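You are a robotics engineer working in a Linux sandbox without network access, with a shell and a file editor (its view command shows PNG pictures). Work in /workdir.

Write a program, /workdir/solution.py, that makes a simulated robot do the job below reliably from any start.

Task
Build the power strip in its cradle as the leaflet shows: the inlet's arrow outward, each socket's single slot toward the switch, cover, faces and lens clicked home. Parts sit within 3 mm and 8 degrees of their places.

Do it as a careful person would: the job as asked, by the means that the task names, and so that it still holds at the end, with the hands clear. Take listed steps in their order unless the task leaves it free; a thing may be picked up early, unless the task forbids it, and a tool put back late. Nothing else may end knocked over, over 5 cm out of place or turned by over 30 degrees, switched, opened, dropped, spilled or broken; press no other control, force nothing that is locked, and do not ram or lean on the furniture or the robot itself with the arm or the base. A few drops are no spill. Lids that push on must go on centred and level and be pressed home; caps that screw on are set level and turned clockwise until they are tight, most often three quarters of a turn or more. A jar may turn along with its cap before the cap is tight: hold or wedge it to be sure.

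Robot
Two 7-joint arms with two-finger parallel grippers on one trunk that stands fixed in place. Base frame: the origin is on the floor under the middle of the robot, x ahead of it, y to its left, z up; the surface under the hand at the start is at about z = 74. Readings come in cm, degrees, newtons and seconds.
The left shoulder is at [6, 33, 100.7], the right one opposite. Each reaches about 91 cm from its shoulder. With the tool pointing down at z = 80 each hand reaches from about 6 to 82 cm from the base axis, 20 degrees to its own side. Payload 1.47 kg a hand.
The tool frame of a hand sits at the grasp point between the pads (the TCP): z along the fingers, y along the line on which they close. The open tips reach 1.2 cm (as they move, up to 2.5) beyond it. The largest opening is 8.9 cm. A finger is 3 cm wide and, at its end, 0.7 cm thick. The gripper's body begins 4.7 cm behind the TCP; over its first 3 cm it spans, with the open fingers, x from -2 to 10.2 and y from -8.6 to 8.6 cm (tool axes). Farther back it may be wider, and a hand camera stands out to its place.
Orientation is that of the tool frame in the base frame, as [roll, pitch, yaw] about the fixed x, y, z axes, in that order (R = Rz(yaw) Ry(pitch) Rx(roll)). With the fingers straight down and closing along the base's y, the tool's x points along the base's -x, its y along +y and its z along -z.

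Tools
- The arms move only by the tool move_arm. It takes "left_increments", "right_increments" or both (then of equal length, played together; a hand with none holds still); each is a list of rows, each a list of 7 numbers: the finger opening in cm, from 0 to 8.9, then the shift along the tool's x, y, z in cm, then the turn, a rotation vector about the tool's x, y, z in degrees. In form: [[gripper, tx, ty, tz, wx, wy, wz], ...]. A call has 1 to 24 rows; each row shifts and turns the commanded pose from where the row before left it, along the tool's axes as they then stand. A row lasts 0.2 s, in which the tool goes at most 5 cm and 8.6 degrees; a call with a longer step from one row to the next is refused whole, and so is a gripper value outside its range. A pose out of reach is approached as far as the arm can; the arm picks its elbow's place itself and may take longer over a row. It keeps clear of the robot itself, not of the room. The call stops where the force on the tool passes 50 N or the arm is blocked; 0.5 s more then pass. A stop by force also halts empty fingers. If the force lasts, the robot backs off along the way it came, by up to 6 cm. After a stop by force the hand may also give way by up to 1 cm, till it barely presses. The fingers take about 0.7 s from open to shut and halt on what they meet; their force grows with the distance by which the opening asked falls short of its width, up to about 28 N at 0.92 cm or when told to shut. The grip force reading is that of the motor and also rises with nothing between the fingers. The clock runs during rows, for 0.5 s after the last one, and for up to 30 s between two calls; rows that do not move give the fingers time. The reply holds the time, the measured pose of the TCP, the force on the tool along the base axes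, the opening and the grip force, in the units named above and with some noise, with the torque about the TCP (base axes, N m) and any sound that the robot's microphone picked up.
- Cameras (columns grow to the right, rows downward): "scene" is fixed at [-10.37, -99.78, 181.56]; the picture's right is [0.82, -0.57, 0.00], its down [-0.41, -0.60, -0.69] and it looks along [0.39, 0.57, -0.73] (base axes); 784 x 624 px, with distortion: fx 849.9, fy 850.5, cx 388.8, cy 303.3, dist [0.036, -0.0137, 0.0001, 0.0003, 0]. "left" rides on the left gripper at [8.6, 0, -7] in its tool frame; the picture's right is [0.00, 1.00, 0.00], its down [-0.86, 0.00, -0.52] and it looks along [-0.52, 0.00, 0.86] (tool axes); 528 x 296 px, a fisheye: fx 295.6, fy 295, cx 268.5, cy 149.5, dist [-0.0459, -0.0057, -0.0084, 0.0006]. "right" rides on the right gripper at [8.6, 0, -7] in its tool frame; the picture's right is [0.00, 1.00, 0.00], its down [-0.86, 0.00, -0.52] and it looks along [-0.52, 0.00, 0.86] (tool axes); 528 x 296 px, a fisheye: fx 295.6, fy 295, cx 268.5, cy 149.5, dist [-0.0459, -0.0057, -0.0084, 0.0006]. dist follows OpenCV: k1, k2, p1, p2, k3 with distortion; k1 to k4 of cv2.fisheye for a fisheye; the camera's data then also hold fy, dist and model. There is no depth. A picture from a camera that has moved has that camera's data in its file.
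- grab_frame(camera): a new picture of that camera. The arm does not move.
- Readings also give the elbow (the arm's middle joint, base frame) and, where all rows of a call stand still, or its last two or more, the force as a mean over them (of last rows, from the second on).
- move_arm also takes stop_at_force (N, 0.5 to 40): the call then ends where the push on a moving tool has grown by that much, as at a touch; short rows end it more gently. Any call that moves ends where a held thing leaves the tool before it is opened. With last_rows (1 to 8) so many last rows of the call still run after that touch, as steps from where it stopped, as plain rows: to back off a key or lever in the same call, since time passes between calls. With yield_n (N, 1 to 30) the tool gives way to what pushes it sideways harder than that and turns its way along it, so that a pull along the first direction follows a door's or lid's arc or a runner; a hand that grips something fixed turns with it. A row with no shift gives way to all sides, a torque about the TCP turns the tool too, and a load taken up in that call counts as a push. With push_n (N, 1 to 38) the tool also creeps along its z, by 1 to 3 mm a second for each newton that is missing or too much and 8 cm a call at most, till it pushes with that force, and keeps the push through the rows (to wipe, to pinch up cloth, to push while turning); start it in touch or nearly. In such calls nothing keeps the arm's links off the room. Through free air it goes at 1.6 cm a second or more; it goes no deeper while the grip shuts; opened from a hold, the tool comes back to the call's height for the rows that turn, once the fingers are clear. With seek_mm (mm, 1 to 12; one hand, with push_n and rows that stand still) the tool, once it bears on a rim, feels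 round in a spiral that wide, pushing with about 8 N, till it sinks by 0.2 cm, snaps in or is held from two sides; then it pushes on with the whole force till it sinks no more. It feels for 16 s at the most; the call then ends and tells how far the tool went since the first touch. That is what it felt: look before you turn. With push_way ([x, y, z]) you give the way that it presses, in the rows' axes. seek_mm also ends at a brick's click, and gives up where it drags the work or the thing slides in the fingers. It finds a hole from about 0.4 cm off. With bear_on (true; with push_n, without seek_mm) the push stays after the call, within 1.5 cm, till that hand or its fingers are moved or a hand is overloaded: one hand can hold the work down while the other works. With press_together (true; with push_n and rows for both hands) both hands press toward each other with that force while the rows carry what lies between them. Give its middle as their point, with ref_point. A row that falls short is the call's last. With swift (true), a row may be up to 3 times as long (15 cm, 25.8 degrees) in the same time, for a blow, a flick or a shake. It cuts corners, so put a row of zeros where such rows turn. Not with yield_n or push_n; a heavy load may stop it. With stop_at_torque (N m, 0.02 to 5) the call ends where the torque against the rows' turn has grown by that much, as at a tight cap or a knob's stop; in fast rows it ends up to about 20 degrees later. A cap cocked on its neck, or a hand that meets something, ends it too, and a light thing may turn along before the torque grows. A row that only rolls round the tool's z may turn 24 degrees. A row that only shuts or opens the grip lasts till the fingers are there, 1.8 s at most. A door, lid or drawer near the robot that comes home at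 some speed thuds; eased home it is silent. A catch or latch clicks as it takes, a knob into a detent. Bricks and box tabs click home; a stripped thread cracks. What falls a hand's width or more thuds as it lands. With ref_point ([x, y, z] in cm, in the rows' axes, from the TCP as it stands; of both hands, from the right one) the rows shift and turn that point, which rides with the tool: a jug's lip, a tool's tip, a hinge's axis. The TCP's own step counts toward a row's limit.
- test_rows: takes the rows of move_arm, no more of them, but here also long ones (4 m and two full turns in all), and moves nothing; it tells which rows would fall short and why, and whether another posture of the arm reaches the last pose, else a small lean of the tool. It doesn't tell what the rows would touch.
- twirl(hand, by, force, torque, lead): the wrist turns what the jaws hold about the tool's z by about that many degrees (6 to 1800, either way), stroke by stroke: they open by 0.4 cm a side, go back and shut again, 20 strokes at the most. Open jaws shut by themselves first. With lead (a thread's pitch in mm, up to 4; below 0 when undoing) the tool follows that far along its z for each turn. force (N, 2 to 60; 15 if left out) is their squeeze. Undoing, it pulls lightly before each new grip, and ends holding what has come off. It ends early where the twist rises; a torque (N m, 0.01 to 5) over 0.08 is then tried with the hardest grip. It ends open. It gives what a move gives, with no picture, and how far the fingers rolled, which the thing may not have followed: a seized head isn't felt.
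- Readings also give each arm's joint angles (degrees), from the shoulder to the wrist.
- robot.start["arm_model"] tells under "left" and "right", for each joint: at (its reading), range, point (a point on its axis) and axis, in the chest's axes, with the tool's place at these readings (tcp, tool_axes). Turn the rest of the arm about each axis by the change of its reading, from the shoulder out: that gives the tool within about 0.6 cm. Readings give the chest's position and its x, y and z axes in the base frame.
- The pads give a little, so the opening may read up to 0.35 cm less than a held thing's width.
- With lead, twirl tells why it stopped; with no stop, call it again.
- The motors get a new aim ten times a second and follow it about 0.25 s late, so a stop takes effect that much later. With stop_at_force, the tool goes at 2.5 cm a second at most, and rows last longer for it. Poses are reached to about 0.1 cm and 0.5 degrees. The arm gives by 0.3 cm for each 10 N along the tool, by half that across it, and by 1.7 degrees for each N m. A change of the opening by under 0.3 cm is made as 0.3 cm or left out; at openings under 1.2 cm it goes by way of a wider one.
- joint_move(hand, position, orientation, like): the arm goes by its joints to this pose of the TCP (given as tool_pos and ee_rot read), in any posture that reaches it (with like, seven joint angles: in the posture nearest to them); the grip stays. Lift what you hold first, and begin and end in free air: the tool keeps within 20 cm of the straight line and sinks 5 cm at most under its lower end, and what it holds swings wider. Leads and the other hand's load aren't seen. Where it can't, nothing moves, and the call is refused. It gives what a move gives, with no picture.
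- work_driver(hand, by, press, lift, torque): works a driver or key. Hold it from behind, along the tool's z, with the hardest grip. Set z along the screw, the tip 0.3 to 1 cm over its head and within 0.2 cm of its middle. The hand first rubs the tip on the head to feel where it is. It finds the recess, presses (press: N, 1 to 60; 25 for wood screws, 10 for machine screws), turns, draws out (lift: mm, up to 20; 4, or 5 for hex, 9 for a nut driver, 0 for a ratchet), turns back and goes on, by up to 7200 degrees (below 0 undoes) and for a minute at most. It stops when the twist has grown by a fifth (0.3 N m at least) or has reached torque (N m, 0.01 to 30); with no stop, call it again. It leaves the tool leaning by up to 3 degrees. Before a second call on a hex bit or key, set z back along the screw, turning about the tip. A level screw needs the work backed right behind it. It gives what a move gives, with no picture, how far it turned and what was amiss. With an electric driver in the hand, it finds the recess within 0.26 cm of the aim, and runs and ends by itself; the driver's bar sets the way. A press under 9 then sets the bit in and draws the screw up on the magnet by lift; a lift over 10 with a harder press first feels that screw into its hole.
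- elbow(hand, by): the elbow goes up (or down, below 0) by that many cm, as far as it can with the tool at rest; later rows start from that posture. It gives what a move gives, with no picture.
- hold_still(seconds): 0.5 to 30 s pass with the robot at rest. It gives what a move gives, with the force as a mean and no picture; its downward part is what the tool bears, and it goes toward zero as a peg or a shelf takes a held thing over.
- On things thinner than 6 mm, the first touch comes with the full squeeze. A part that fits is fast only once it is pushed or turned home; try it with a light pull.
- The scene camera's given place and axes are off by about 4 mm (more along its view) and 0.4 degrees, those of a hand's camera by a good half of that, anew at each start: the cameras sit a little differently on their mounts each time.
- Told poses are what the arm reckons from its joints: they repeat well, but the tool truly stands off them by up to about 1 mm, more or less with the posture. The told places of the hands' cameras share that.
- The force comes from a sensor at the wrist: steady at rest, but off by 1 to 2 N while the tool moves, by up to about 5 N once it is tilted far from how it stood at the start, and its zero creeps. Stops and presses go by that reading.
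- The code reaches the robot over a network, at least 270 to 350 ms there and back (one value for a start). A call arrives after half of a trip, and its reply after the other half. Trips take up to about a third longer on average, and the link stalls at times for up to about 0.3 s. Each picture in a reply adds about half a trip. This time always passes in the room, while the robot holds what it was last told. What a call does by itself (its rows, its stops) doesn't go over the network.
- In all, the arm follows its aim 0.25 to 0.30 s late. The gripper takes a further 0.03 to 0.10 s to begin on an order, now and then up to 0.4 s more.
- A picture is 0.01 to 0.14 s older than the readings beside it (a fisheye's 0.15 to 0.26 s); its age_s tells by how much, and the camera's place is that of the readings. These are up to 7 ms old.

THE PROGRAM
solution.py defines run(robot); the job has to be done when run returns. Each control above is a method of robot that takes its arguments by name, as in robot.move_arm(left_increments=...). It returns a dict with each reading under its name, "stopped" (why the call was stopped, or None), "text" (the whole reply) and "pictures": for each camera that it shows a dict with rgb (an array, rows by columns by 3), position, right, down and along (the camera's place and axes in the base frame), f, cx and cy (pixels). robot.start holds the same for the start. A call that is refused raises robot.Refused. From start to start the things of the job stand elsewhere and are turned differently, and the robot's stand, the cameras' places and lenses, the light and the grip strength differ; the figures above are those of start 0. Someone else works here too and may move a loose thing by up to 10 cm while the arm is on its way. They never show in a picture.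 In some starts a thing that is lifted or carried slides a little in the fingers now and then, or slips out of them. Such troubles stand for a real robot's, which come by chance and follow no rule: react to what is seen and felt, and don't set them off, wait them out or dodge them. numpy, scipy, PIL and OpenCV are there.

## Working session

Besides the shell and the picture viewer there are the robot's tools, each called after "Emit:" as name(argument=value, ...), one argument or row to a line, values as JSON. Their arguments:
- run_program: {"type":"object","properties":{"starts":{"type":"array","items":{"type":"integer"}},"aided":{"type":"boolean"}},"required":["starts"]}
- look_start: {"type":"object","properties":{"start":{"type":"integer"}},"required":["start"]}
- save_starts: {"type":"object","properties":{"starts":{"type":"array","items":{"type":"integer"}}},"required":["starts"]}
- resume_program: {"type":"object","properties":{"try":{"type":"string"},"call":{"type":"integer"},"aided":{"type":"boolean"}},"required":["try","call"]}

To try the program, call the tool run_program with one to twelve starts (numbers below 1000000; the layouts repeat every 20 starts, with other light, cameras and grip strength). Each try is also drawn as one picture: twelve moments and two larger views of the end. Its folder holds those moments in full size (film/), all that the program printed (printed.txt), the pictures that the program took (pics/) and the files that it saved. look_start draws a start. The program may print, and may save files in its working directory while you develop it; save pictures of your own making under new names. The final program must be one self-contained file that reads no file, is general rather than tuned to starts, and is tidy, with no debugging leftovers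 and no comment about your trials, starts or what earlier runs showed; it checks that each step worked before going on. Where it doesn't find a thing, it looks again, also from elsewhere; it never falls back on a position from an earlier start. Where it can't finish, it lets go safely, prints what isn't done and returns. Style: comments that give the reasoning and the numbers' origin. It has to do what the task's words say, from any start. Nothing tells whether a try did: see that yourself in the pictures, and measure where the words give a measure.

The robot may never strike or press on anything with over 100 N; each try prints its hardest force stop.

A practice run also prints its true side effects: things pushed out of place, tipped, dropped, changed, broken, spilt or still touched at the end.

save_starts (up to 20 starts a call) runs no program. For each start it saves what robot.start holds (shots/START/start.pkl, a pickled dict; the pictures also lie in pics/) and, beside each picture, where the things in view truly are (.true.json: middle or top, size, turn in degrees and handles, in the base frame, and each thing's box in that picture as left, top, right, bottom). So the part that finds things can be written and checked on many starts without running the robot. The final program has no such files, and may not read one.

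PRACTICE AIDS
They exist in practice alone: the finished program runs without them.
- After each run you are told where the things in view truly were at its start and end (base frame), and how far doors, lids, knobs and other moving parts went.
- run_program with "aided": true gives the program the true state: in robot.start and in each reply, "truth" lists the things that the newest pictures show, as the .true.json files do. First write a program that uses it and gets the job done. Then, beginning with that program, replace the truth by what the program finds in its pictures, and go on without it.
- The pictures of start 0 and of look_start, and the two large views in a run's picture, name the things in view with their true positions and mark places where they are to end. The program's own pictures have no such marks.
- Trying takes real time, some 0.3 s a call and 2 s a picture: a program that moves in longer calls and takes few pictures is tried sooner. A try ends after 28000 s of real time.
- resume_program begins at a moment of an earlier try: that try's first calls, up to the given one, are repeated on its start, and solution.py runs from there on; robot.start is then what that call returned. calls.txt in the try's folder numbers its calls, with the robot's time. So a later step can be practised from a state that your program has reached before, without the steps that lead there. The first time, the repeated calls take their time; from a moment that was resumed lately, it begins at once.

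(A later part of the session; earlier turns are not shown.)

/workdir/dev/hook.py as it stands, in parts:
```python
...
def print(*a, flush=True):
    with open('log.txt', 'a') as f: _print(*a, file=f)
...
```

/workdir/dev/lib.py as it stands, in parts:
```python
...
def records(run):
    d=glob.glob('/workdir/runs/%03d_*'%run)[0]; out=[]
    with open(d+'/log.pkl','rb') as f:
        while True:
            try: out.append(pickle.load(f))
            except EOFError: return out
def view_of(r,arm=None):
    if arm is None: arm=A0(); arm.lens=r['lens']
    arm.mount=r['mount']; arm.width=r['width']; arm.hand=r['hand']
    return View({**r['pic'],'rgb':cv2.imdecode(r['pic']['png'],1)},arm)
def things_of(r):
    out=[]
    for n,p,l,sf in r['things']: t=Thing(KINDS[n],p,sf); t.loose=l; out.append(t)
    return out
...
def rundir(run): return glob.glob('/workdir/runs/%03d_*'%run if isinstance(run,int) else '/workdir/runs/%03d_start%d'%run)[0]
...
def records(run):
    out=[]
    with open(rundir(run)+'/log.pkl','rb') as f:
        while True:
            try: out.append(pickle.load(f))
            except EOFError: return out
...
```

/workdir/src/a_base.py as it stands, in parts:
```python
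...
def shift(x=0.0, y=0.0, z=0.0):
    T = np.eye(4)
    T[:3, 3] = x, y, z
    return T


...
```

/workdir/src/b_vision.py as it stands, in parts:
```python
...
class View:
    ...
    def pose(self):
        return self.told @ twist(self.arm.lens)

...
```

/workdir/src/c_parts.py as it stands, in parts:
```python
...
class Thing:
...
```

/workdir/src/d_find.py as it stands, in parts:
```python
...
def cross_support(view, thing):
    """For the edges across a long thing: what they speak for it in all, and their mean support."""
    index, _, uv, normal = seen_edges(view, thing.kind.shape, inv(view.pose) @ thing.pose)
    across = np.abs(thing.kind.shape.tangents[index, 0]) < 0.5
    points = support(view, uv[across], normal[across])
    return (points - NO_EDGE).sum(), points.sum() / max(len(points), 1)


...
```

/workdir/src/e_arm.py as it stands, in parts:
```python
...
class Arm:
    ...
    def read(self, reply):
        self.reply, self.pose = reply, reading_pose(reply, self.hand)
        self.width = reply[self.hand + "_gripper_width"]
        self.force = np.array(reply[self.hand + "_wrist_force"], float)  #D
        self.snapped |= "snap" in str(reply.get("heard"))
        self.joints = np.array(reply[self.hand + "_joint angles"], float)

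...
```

View /tmp/a.png

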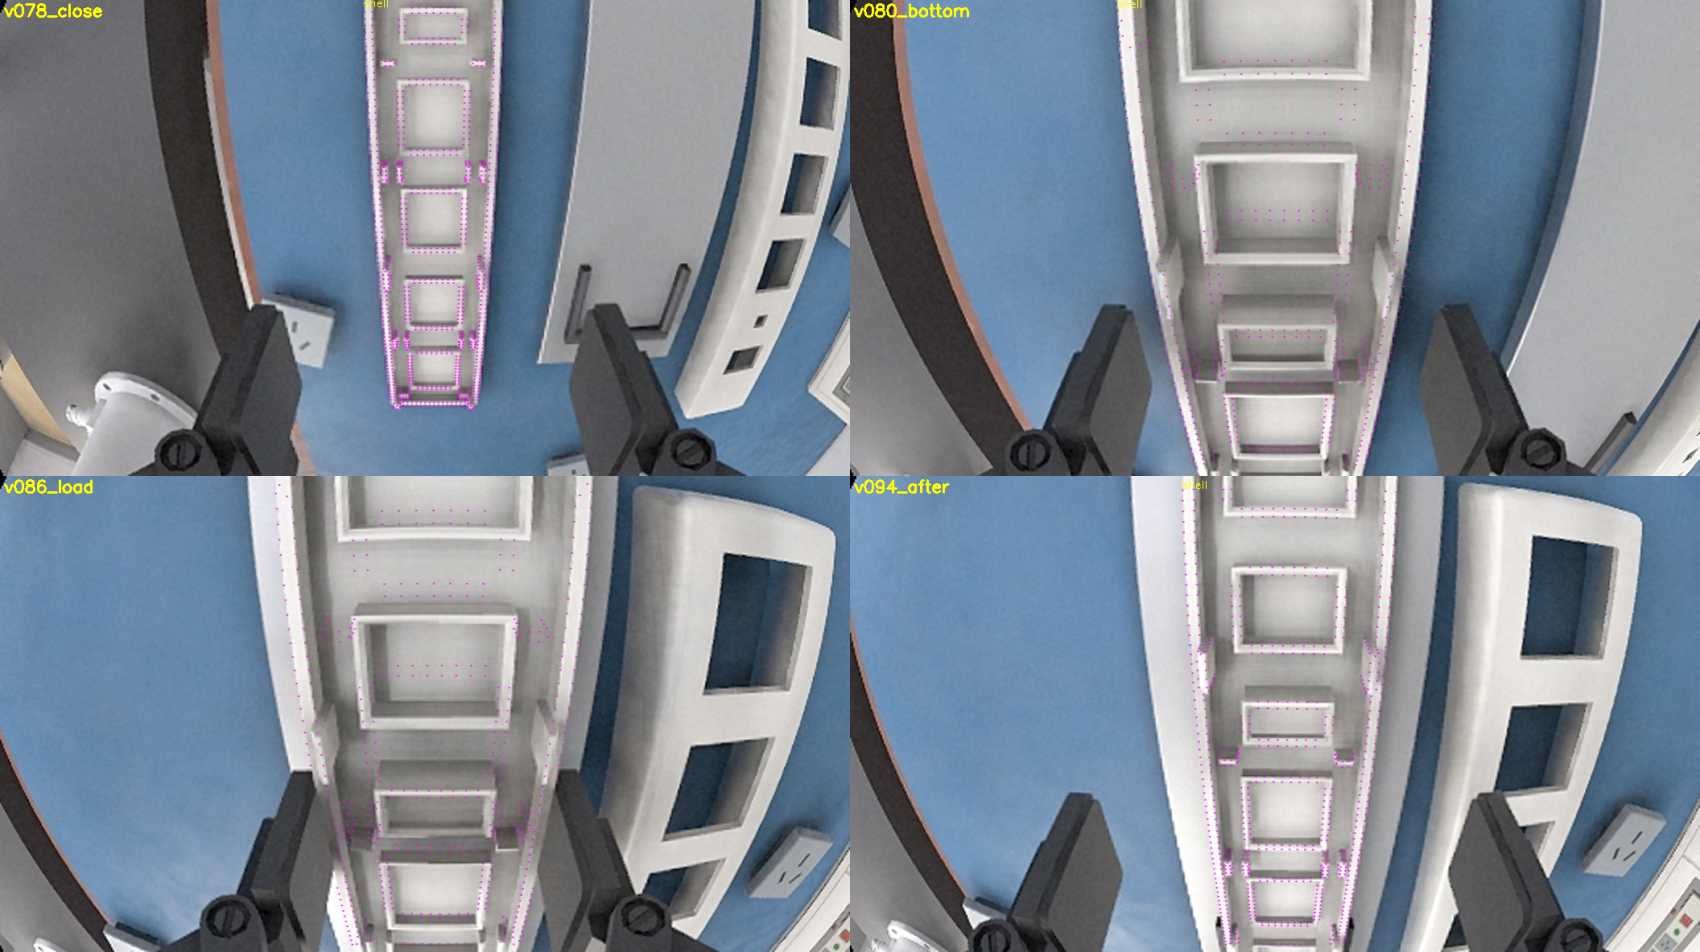

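```bash
cd /workdir && cat > /tmp/chk2.py <<'EOF'
exec(open('/workdir/dev/lib.py').read())
import multiprocessing as mp, os
def one(run):
    out=[]
    if not os.path.exists(rundir(run)+'/log.pkl'): return out
    for r in records(run):
        if r['tag'] in('bottom','close','after') and r['things'][0][0] in ('shell','cover'):
            t=things_of(r)[0]; v=view_of(r)
            wrong=max(cross_support(v,Thing(t.kind,t.pose@shift(d)))[1] for d in np.arange(-10,10,.1) if abs(d)>.5) if r['tag']=='bottom' else 0
            out.append((r['tag'],t.kind.name,round(float(cross_support(v,t)[1]),2),round(float(wrong),2)))
    return out
if __name__=='__main__':
    cv2.setNumThreads(1)
    with mp.Pool(2) as p: O=sum(p.map(one,[(24,s) for s in range(12)]+[(25,s) for s in (12,13,14,15,16,17,18,19,24,27)]),[])
    for tag in ('close','bottom','after'):
        for k in ('shell','cover'):
            print(tag,k,sorted(o[2] for o in O if o[:2]==(tag,k)))
            if tag=='bottom': print('   wrong',sorted(o[3] for o in O if o[:2]==(tag,k)))
EOF
OMP_NUM_THREADS=1 python3 /tmp/chk2.py
```

```text
close shell [0.63, 0.66, 0.67, 0.68, 0.69, 0.69, 0.7, 0.7, 0.7, 0.71, 0.71, 0.71, 0.71, 0.71, 0.72, 0.72, 0.72, 0.72, 0.73, 0.73, 0.74, 0.75, 0.75, 0.76, 0.77]
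close cover [0.65, 0.79, 0.81, 0.82, 0.83, 0.83, 0.84, 0.85, 0.85, 0.86, 0.9, 0.91, 0.92, 0.92, 0.94]
bottom shell [0.08, 0.33, 0.37, 0.5, 0.51, 0.52, 0.52, 0.52, 0.53, 0.53, 0.53, 0.53, 0.54, 0.55, 0.55, 0.56, 0.56, 0.56, 0.56, 0.58, 0.58, 0.59, 0.6, 0.63, 0.64]
   wrong [0.09, 0.29, 0.3, 0.3, 0.3, 0.31, 0.31, 0.32, 0.32, 0.33, 0.33, 0.34, 0.34, 0.35, 0.35, 0.35, 0.36, 0.38, 0.38, 0.38, 0.39, 0.39, 0.4, 0.58, 0.6]
bottom cover [0.58, 0.64, 0.65, 0.67, 0.67, 0.68, 0.69, 0.69, 0.72, 0.74, 0.77, 0.79, 0.8, 0.81, 0.84]
   wrong [0.45, 0.5, 0.52, 0.53, 0.53, 0.54, 0.56, 0.57, 0.57, 0.58, 0.61, 0.63, 0.64, 0.67, 0.68]
after shell [0.59, 0.59, 0.61, 0.61, 0.61, 0.62, 0.62, 0.62, 0.62, 0.63, 0.64, 0.64, 0.64, 0.64, 0.64, 0.65, 0.66, 0.66, 0.66, 0.67, 0.67, 0.68, 0.7]
after cover [0.77, 0.82, 0.83, 0.85, 0.86, 0.88, 0.9, 0.91, 0.91, 0.91, 0.91, 0.93, 0.95]
```

```bash
cd /workdir; wc -l src/*; cat mk.sh; cat src/i_job.py
```

```text
    70 src/a_base.py
   286 src/b_vision.py
   203 src/c_parts.py
   341 src/d_find.py
   199 src/e_arm.py
   189 src/f_bench.py
   235 src/g_hands.py
   205 src/h_plan.py
   354 src/i_job.py
  2082 total
#!/bin/bash
# dev build: mk.sh [extra python line]; final build: mk.sh final
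cd /workdir
if [ "$1" = final ]; then cat src/*.py | grep -v '  #D$' | sed 's/#F //' > solution.py
else (cat src/*.py dev/hook.py; echo "DEV_STEPS=99"; echo "$1") > solution.py; fi
python3 -m py_compile solution.py && wc -l solution.py


# --------------------------------------------------------------------------------------------------
# The job
# --------------------------------------------------------------------------------------------------

# The leaflet's steps: what goes where, in the shell's frame.
STEPS = ([(SHELL, shift())]
         + [(RAIL, shift(RAIL_X, s * RAIL_Y, FLOOR)) for s in SIDES]
         + [(INLET, shift(INLET_X, 0, FLOOR)), (SWITCH, shift(SWITCH_X, 0, FLOOR)), (RESISTOR, shift(LAMP_X, 0, 1.15))]
         + [(BLOCK, shift(x, 0, FLOOR)) for x in SOCKETS[::-1]]
         + [(SHUTTER, shift(x, 0, FLOOR + 1.7)) for x in SOCKETS[::-1]]
         + [(COVER, shift(0, 0, RIM))]
         + [(FACE, shift(x, 0, RIM + LID - 0.7)) for x in SOCKETS]
         + [(LENS, shift(LAMP_X, 0, RIM + LID - 0.66))])
CLICKS = (COVER, FACE, LENS)
DROP_IN = (SHELL, RESISTOR)  # these have play in their seats; all others are push fits
FIRM = 33.0  # newtons; with the arm's lag the push peaks some 6 N higher, past the 35 N of the tightest fits
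TRIES = 8  # for each step
# Where to try a part that misses its seat (tool's x and y). The pads centre it, so a miss is mostly along them.
NUDGES = 0.1 * np.array([(0, 0), (-1, 0), (1, 0), (0, 0), (0, 1), (0, -1), (-2, 0), (2, 0),
                         (-1, 1), (-1, -1), (1, 1), (1, -1)])
SOFTNESS = 0.07  # cm that the arm stays behind its aim for each newton


class Job(Planner):
    def __init__(self, robot):
        super().__init__(robot)
        self.refused = robot.Refused
        self.done = 0  # how many of the leaflet's steps
        self.strip = None  # the shell's frame: where it is to go, then where it is
        self.trims = {}  # for each hand and kind of part, the nudge with which the last one went in

    def look_closely(self, plan):
        """From over the thing. Gives it as now seen, or None if it no longer lies like that."""
        arm, old = plan.arm, plan.thing
        kind = old.kind
        self.last_seen[kind.part] = old.middle
        arm.opening = plan.opening
        view = self.look_from(arm, self.raised(arm, old.pose @ plan.grasp, CLEAR + 5 * kind.long))
        self.bench.note(view, old)
        thing = min(self.bench.loose(kind.part), key=lambda t: norm(t.middle - old.middle), default=None)
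        if thing is None or thing.kind is not kind or thing.might_be or norm(thing.middle - old.middle) > 2.5:
            return None
        view = view.behind(t for t in self.bench.things if t is not thing)
        thing.pose = fit_thing(thing, view, 0.4).pose
        dbg_view("close", view, [thing])  #D
        dbg("close", kind.name, thing.middle, heading(thing.pose), edge_support(view, thing).mean())  #D
        if not shows_lengthwise(view, thing):
            self.bench.things.remove(thing)
            return None
        period = 360 / kind.turns  # of the ways round that look alike, the one it was planned with
        thing.pose = thing.pose @ turn(z=period * round(wrap(heading(old.pose) - heading(thing.pose)) / period))
        return thing if abs(wrap(heading(old.pose) - heading(thing.pose))) < 12 else None

    def grasp(self, plan):
        """Shut the fingers on the thing between them."""
        arm, thing = plan.arm, plan.thing
        least = min(plan.width, thing.kind.part.size.min()) if plan.action == "set down" else plan.width
        arm.grip(least - 1.2)
        self.bench.things.remove(thing)
        width = arm.width
        if not least - 0.45 < width < plan.width + 0.25:
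            arm.grip(max(plan.opening, width + RELEASE))
            raise Trouble(f"the fingers shut to {width:.1f} cm on the {thing.kind.name}")
        # The pads square the part up and centre it; along them it stays where it stood.
        x = untwist(inv(arm.pose) @ thing.pose @ plan.grasp)
        arm.load = thing, twist([x[0], 0, x[2], 0, x[4], 0]) @ inv(plan.grasp)
        arm.held_width, arm.snapped = min(width, least), False
        dbg("held", arm.width, x)  #D

    def pick(self, plan):
        arm, thing = plan.arm, plan.thing
        T = thing.pose @ plan.grasp
        if norm((arm.aim - T)[:2, 3]) > 1.0 or norm(untwist(inv(arm.aim) @ T)[3:]) > 4:
            self.travel(arm, T)
        if arm.sink(T, TOUCH) > 0.3:
            raise Trouble(f"the fingers met something beside the {thing.kind.name}")
        view = arm.look().behind(t for t in self.bench.things if t is not thing)
        view.screens += [(hand_shape(round(giver.width, 1)), giver.pose) for giver in self.arms if giver.load]
        if len(edge_support(view, thing)) > 20:  # from so low down a neighbour may hide it
            seen = fit_thing(thing, view, 0.2)
            dbg_view("bottom", view, [seen])  #D
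            dbg("bottom", seen.middle - thing.middle, heading(seen.pose) - heading(thing.pose), edge_support(view, seen).mean())  #D
            if not shows(view, seen) or norm(seen.middle - thing.middle) > 0.8:
                raise Trouble(f"the {thing.kind.name} is not between the fingers")
            thing.pose = seen.pose
        T = thing.pose @ plan.grasp
        if norm((arm.pose - T)[:3, 3]) > 0.2:
            arm.go(between(arm.aim, shift(z=0.3) @ T) + [T])
        if thing.kind.size[2] < 0.6:  # so flat that the fingertips have to be on the table
            arm.sink(T, 3.0, beyond=0.4, step=0.1)
        self.grasp(plan)

    def strip_offset(self, view):
        """How far the strip shows from where it is reckoned to be: the arm's own error, and the shell's play."""
        fixed = self.bench.fixed()
        marks = [t for t in fixed if t.kind is not CRADLE]
        if sum(len(edge_support(view.behind(u for u in fixed if u is not t), t)) for t in marks) < 40:
            marks = fixed
        centre, back = shift(*view.tool[:3, 3]), inv(view.pose)

        def offset(x):
            return centre @ twist([x[0], x[1], 0, 0, 0, x[2]]) @ inv(centre)

        terms = [(view.behind(u for u in fixed if u is not t), t.kind.shape, lambda x, t=t: back @ offset(x) @ t.pose)
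                 for t in marks]
        x, fit = fit_edges(terms, [0.1, 0.1, 0.2])
        dbg("strip", x, fit)  #D
        dbg_terms("strip", view, terms, x)  #D
        return offset(x)

    def sight_load(self, arm, view):
        """Bring up to date where the part is in the fingers. Gives whether it has stayed as it was taken.

        Sizes that are off by a hair make a small part seem nearer or farther, so only what it has moved
        across the line of sight counts.
        """
        thing, held = arm.load
        middle, back = shift(*apply(held, thing.kind.middle) * (0, 0, 1)), inv(view.pose) @ view.tool
        sight = (middle - inv(back))[:3, 3] * (1, 0, 1)
        sight /= norm(sight)

        def moved(x):
            return middle @ twist(x[:6] + x[6] * np.r_[sight, 0, 0, 0]) @ inv(middle) @ held

        small = thing.kind.small
        terms = [(view, thing.kind.shape, lambda x: back @ moved(x))]
        still, fit = fit_edges(terms, [0.06, 0.05, 0.02, 0.2, 0.3, 0.2, 0.15 if small else 0.02], search=False)
        slid, better = fit_edges(terms, [0.3, 0.05, 0.3, 0.2, 3.0, 0.2, 0.02])
        across = np.cross(sight, slid[:3])[1]
        dbg("load", still, fit, slid, better, "across", across)  #D
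        dbg_terms("load", view, terms, slid if better > fit + 0.07 else still)  #D
        if max(fit, better) < 0.3:
            raise Trouble(f"the {thing.kind.name} does not sit right in the fingers")
        stayed = better < fit + 0.07 or (small and abs(across) < 0.08 and abs(slid[4]) < 3)
        arm.load = thing, moved((still if stayed else slid) * (1, 1, 1, 1, 1, 1, 0))
        return stayed

    def sight(self, arm, goal):
        """The tool's pose that brings the part to its goal in the strip.

        One picture shows both the part in the fingers and the strip under it, so most errors cancel.
        """
        view = arm.look()
        self.sight_load(arm, view)
        thing, held = arm.load
        return self.strip_offset(view.behind([Thing(thing.kind, view.tool @ held)])) @ goal @ inv(held)

    def let_go(self, arm):
        arm.load = None
        arm.grip(arm.width + RELEASE)
        arm.rise(4.0)

    def press(self, arm, T, force=FIRM):
        """Push down toward T till the force is reached. Gives how far above T the tool is then."""
        return arm.sink(T, force, beyond=0.5 + force * SOFTNESS, step=0.16)

    def seat(self, arm, T):
        """Set the part down at T, and push it home if it needs that. Gives how far it is still up, 0 if it is in."""
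        kind = arm.load[0].kind
        touched = high = arm.sink(T, TOUCH, beyond=0.8, step=0.3)
        dbg("touch", kind.name, (arm.pose - T)[:3, 3], untwist(arm.pose @ inv(T))[3:], arm.force)  #D
        if kind not in DROP_IN and touched < 1.2:
            T = shift(*(arm.pose - T)[:2, 3]) @ T  # the seat's bevel has led the hand to the middle
            if touched > 0.5:  # on the rim: a harder push would end in a blow when it slides in
                high = self.press(arm, T, FIRM * 0.6)
            if high < 0.5 and not arm.snapped:
                high = self.press(arm, T, FIRM / 2 if kind is RAIL else FIRM)
            dbg("pressed", kind.name, (arm.pose - T)[:3, 3], untwist(arm.pose @ inv(T))[3:], arm.force)  #D
        return high * (not arm.snapped and high > (0.5 if touched - high > 0.2 or kind is RESISTOR else 0.25))

    def inspect(self, arm, thing):
        """The thing in the strip as a picture shows it, and how far its worst corner is from its place."""
        arm.grip(OPEN)
        view = arm.look()
        there = Thing(thing.kind, self.strip_offset(view.behind([thing])) @ thing.pose)
        view = view.behind(self.bench.fixed())
        seen = fit_thing(there, view, 0.06, 0.25)
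        if not shows_lengthwise(view, seen):
            seen = fit_thing(there, view, 0.4, 0.4)
        corners = np.vstack(thing.kind.shape.solids)
        off = norm(apply(seen.pose, corners) - apply(there.pose, corners), axis=1).max()
        dbg("after", untwist(inv(there.pose) @ seen.pose), off, edge_support(view, seen).mean())  #D
        dbg_view("after", view, [seen])  #D
        return (seen, off) if shows_lengthwise(view, seen) else (None, np.inf)

    def press_top(self, arm, thing):
        """Push the part down with the shut fingertips, which stand over it. Gives how far it is still up."""
        arm.grip(0.0)
        top = thing.pose[2, 3] + thing.kind.shape.high[2]
        T = shift(z=top - lowest(hand_shape(0.0), arm.aim)) @ arm.aim
        high = arm.sink(T, TOUCH, beyond=0.5, step=0.3)
        if high < 1.0:
            high = self.press(arm, T)
        dbg("press_top", high, arm.snapped)  #D
        arm.rise(3.0)
        return high

    def insert(self, plan):
        arm, kind = plan.arm, plan.thing.kind
        hover = shift(z=2.0 + (kind is COVER))
        T = plan.goal @ inv(arm.load[1])
        self.travel(arm, T)
        if arm.sink(hover @ T, TOUCH) > 0.4:
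            raise Trouble(f"the {kind.name} met something over its place")
        trim = self.trims.get((arm.hand, kind.name), np.zeros(2))
        for nudge in trim + NUDGES:
            T = self.sight(arm, plan.goal) @ shift(*nudge)
            if not self.seat(arm, T):
                dbg("seated", kind.name, arm.hand, untwist(shift(*nudge) @ inv(T) @ arm.pose), nudge, wrap(heading(T) - heading(self.strip)))  #D
                self.trims[arm.hand, kind.name] = np.clip(nudge, -0.1, 0.1)
                break
            arm.go(between(arm.aim, hover @ T, 1.0))
        else:
            raise Trouble(f"the {kind.name} does not go into its place")
        self.let_go(arm)
        self.confirm(arm, Thing(kind, plan.goal))

    def confirm(self, arm, thing):
        """Check the part that the hand has just let go in its place, and press it again if in doubt."""
        kind = thing.kind
        seen, off = self.inspect(arm, thing)
        good = off < 0.35 and (arm.snapped or kind not in CLICKS)
        if not good and kind not in DROP_IN + (SWITCH,):  # a push on the switch's top would work its rocker
            good = abs(self.press_top(arm, thing)) < 0.25
        if not good:
            self.bench.things += [seen] * bool(seen)
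            self.last_seen[kind] = thing.middle
            raise Trouble(f"the {kind.name} is not home")
        if kind is SHELL:
            thing.pose = self.strip = thing.pose @ twist(untwist(inv(thing.pose) @ seen.pose) * (1, 1, 0, 0, 0, 1))
        thing.loose = False
        self.bench.things.append(thing)

    def set_down(self, arm, goal):
        """Lower what the hand holds till it touches the table, and let go."""
        kind = arm.load[0].kind
        T = goal @ inv(arm.load[1])
        self.travel(arm, T)
        high = arm.sink(T, TOUCH, beyond=1.5)
        dbg("set down", kind.name, high, arm.force)  #D
        dbg_view("setdown", arm.look(), [])  #D
        self.let_go(arm)
        self.last_seen[kind.part] = goal[:3, 3]

    def put_aside(self, arm):
        """Set what the hand holds on the nearest free place, with the hand turned as it is."""
        thing, held = arm.load
        for spot, angle in itertools.product(self.free_spots(arm.pose[:2, 3], thing.kind)[:150], (0, 45, -45, 90, -90)):
            goal = turn(z=angle) @ arm.pose @ held
            goal = shift(*spot - (*apply(goal, thing.kind.middle)[:2], lowest(thing.kind.shape, goal))) @ goal
            if (self.bench.clear_for(thing.kind, goal)
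                    and self.hand_room(arm, goal @ inv(held), arm.width + RELEASE) > 1.0):
                return self.set_down(arm, goal)
        raise Trouble(f"there is no room to put the {thing.kind.name} down")

    def hand_over(self, plan, insertions):
        """Roll the flat rail on edge in the air and pass it to the other hand. Gives that hand's plan."""
        giver = plan.arm
        rolled = plan.goal @ plan.grasp
        level = rolled @ turn(x=90 * giver.side)
        onward = self.taker(plan, plan.goal @ plan.thing.kind.lie, insertions)
        self.travel(giver, level)
        try:
            giver.go(between(giver.aim, rolled))
            onward.thing.pose = giver.pose @ giver.load[1] @ inv(plan.goal) @ onward.thing.pose
            self.working, onward.arm.opening = onward.arm, onward.opening
            self.travel(onward.arm, shift(z=CLEAR) @ onward.thing.pose @ onward.grasp)
            self.bench.things.append(onward.thing)
            self.pick(onward)
            giver.load = None
            giver.grip(giver.width + 1.5)
        finally:
            self.bench.things = [t for t in self.bench.things if t is not onward.thing]
            if onward.arm.load:  # draw the open fingers off the rail, till there is room to roll back
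                away = shift(*-15 * rolled[:3, 2])
                giver.go(between(giver.aim, away @ rolled) + between(away @ rolled, away @ level))
                self.working = giver
                self.park()
                self.working = onward.arm
            else:
                if self.working is onward.arm:
                    self.park()
                self.working = giver
                giver.go(between(giver.aim, level))
        return onward

    def fit_part(self, part, place):
        """One step of the leaflet, from wherever an earlier attempt has left off."""
        if self.working and self.working.load:
            self.put_aside(self.working)
        insertions = self.insertions(part, self.strip @ place)
        for _ in range(12):
            self.resolve_doubts()
            if len(self.bench.all_of(part)) < part.count:
                self.search(part, self.last_seen.get(part, self.strip[:3, 3]))
                continue
            plan = self.plan(part, insertions)
            dbg("PLAN", plan.thing.kind.name, plan.action, plan.arm.hand, plan.thing.middle, "yaw", heading(plan.thing.pose @ plan.grasp), "lean", lean_of(plan.grasp), plan.width, plan.opening, plan.goal[:3, 3])  #D
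            thing = self.look_closely(plan)
            plan = thing and self.pick_plan(thing, Ending(*plan[:6]))
            if not plan:
                continue
            self.pick(plan)
            if plan.action in ("insert", "hand over"):
                return self.insert(plan if plan.action == "insert" else self.hand_over(plan, insertions))
            self.set_down(plan.arm, plan.goal)
            if plan.action == "set down" and not thing.kind.stray:
                self.bench.things.append(Thing(thing.kind, plan.goal, np.inf))  # to be found anew
        raise Trouble(f"the {part.name} could not be fitted")

    def attempt(self, action, *arguments):
        """Try again after a setback, up to TRIES times in all."""
        for left in range(TRIES)[::-1]:
            try:
                return action(*arguments)
            except (Trouble, self.refused, ValueError) as trouble:  # the last: a fit that had nothing to work on
                dbg("TROUBLE", trouble, traceback.format_exc() if isinstance(trouble, ValueError) else "")  #D
                if self.working: dbg_view("trouble", self.working.look(), [])  #D
                if not left:
                    raise Trouble(trouble) from None
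                print(f"Trying again: {trouble}")
                if isinstance(trouble, Slip):
                    self.last_seen[trouble.part] = trouble.where
        return None

    def build(self):
        if self.strip is None:  #D
            self.strip = self.attempt(self.take_stock).pose @ shift(z=PLATE)  #D
        #F self.strip = self.attempt(self.take_stock).pose @ shift(z=PLATE)
        while self.done < len(STEPS):
            dbg_state(self)  #D
            if self.done >= DEV_STEPS: return  #D
            self.bench.upset, self.tried = None, []
            self.attempt(self.fit_part, *STEPS[self.done])
            self.done += 1

    def withdraw(self):
        if self.working and self.working.load:
            self.put_aside(self.working)
        self.park()


def run(robot):
    job = Job(robot)
    for action in (job.build, lambda: job.attempt(job.withdraw)):
        try:
            action()
        except Exception as trouble:  # whatever it was, the hands still let go and get clear
            dbg(traceback.format_exc())  #D
            print(f"Stopped: {trouble}")
    left = collections.Counter(kind.name for kind, _ in STEPS[job.done:])
    print("Not done: " + ", ".join(f"{name} ({n})" for name, n in left.items()) if left else "The strip is built.")
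```

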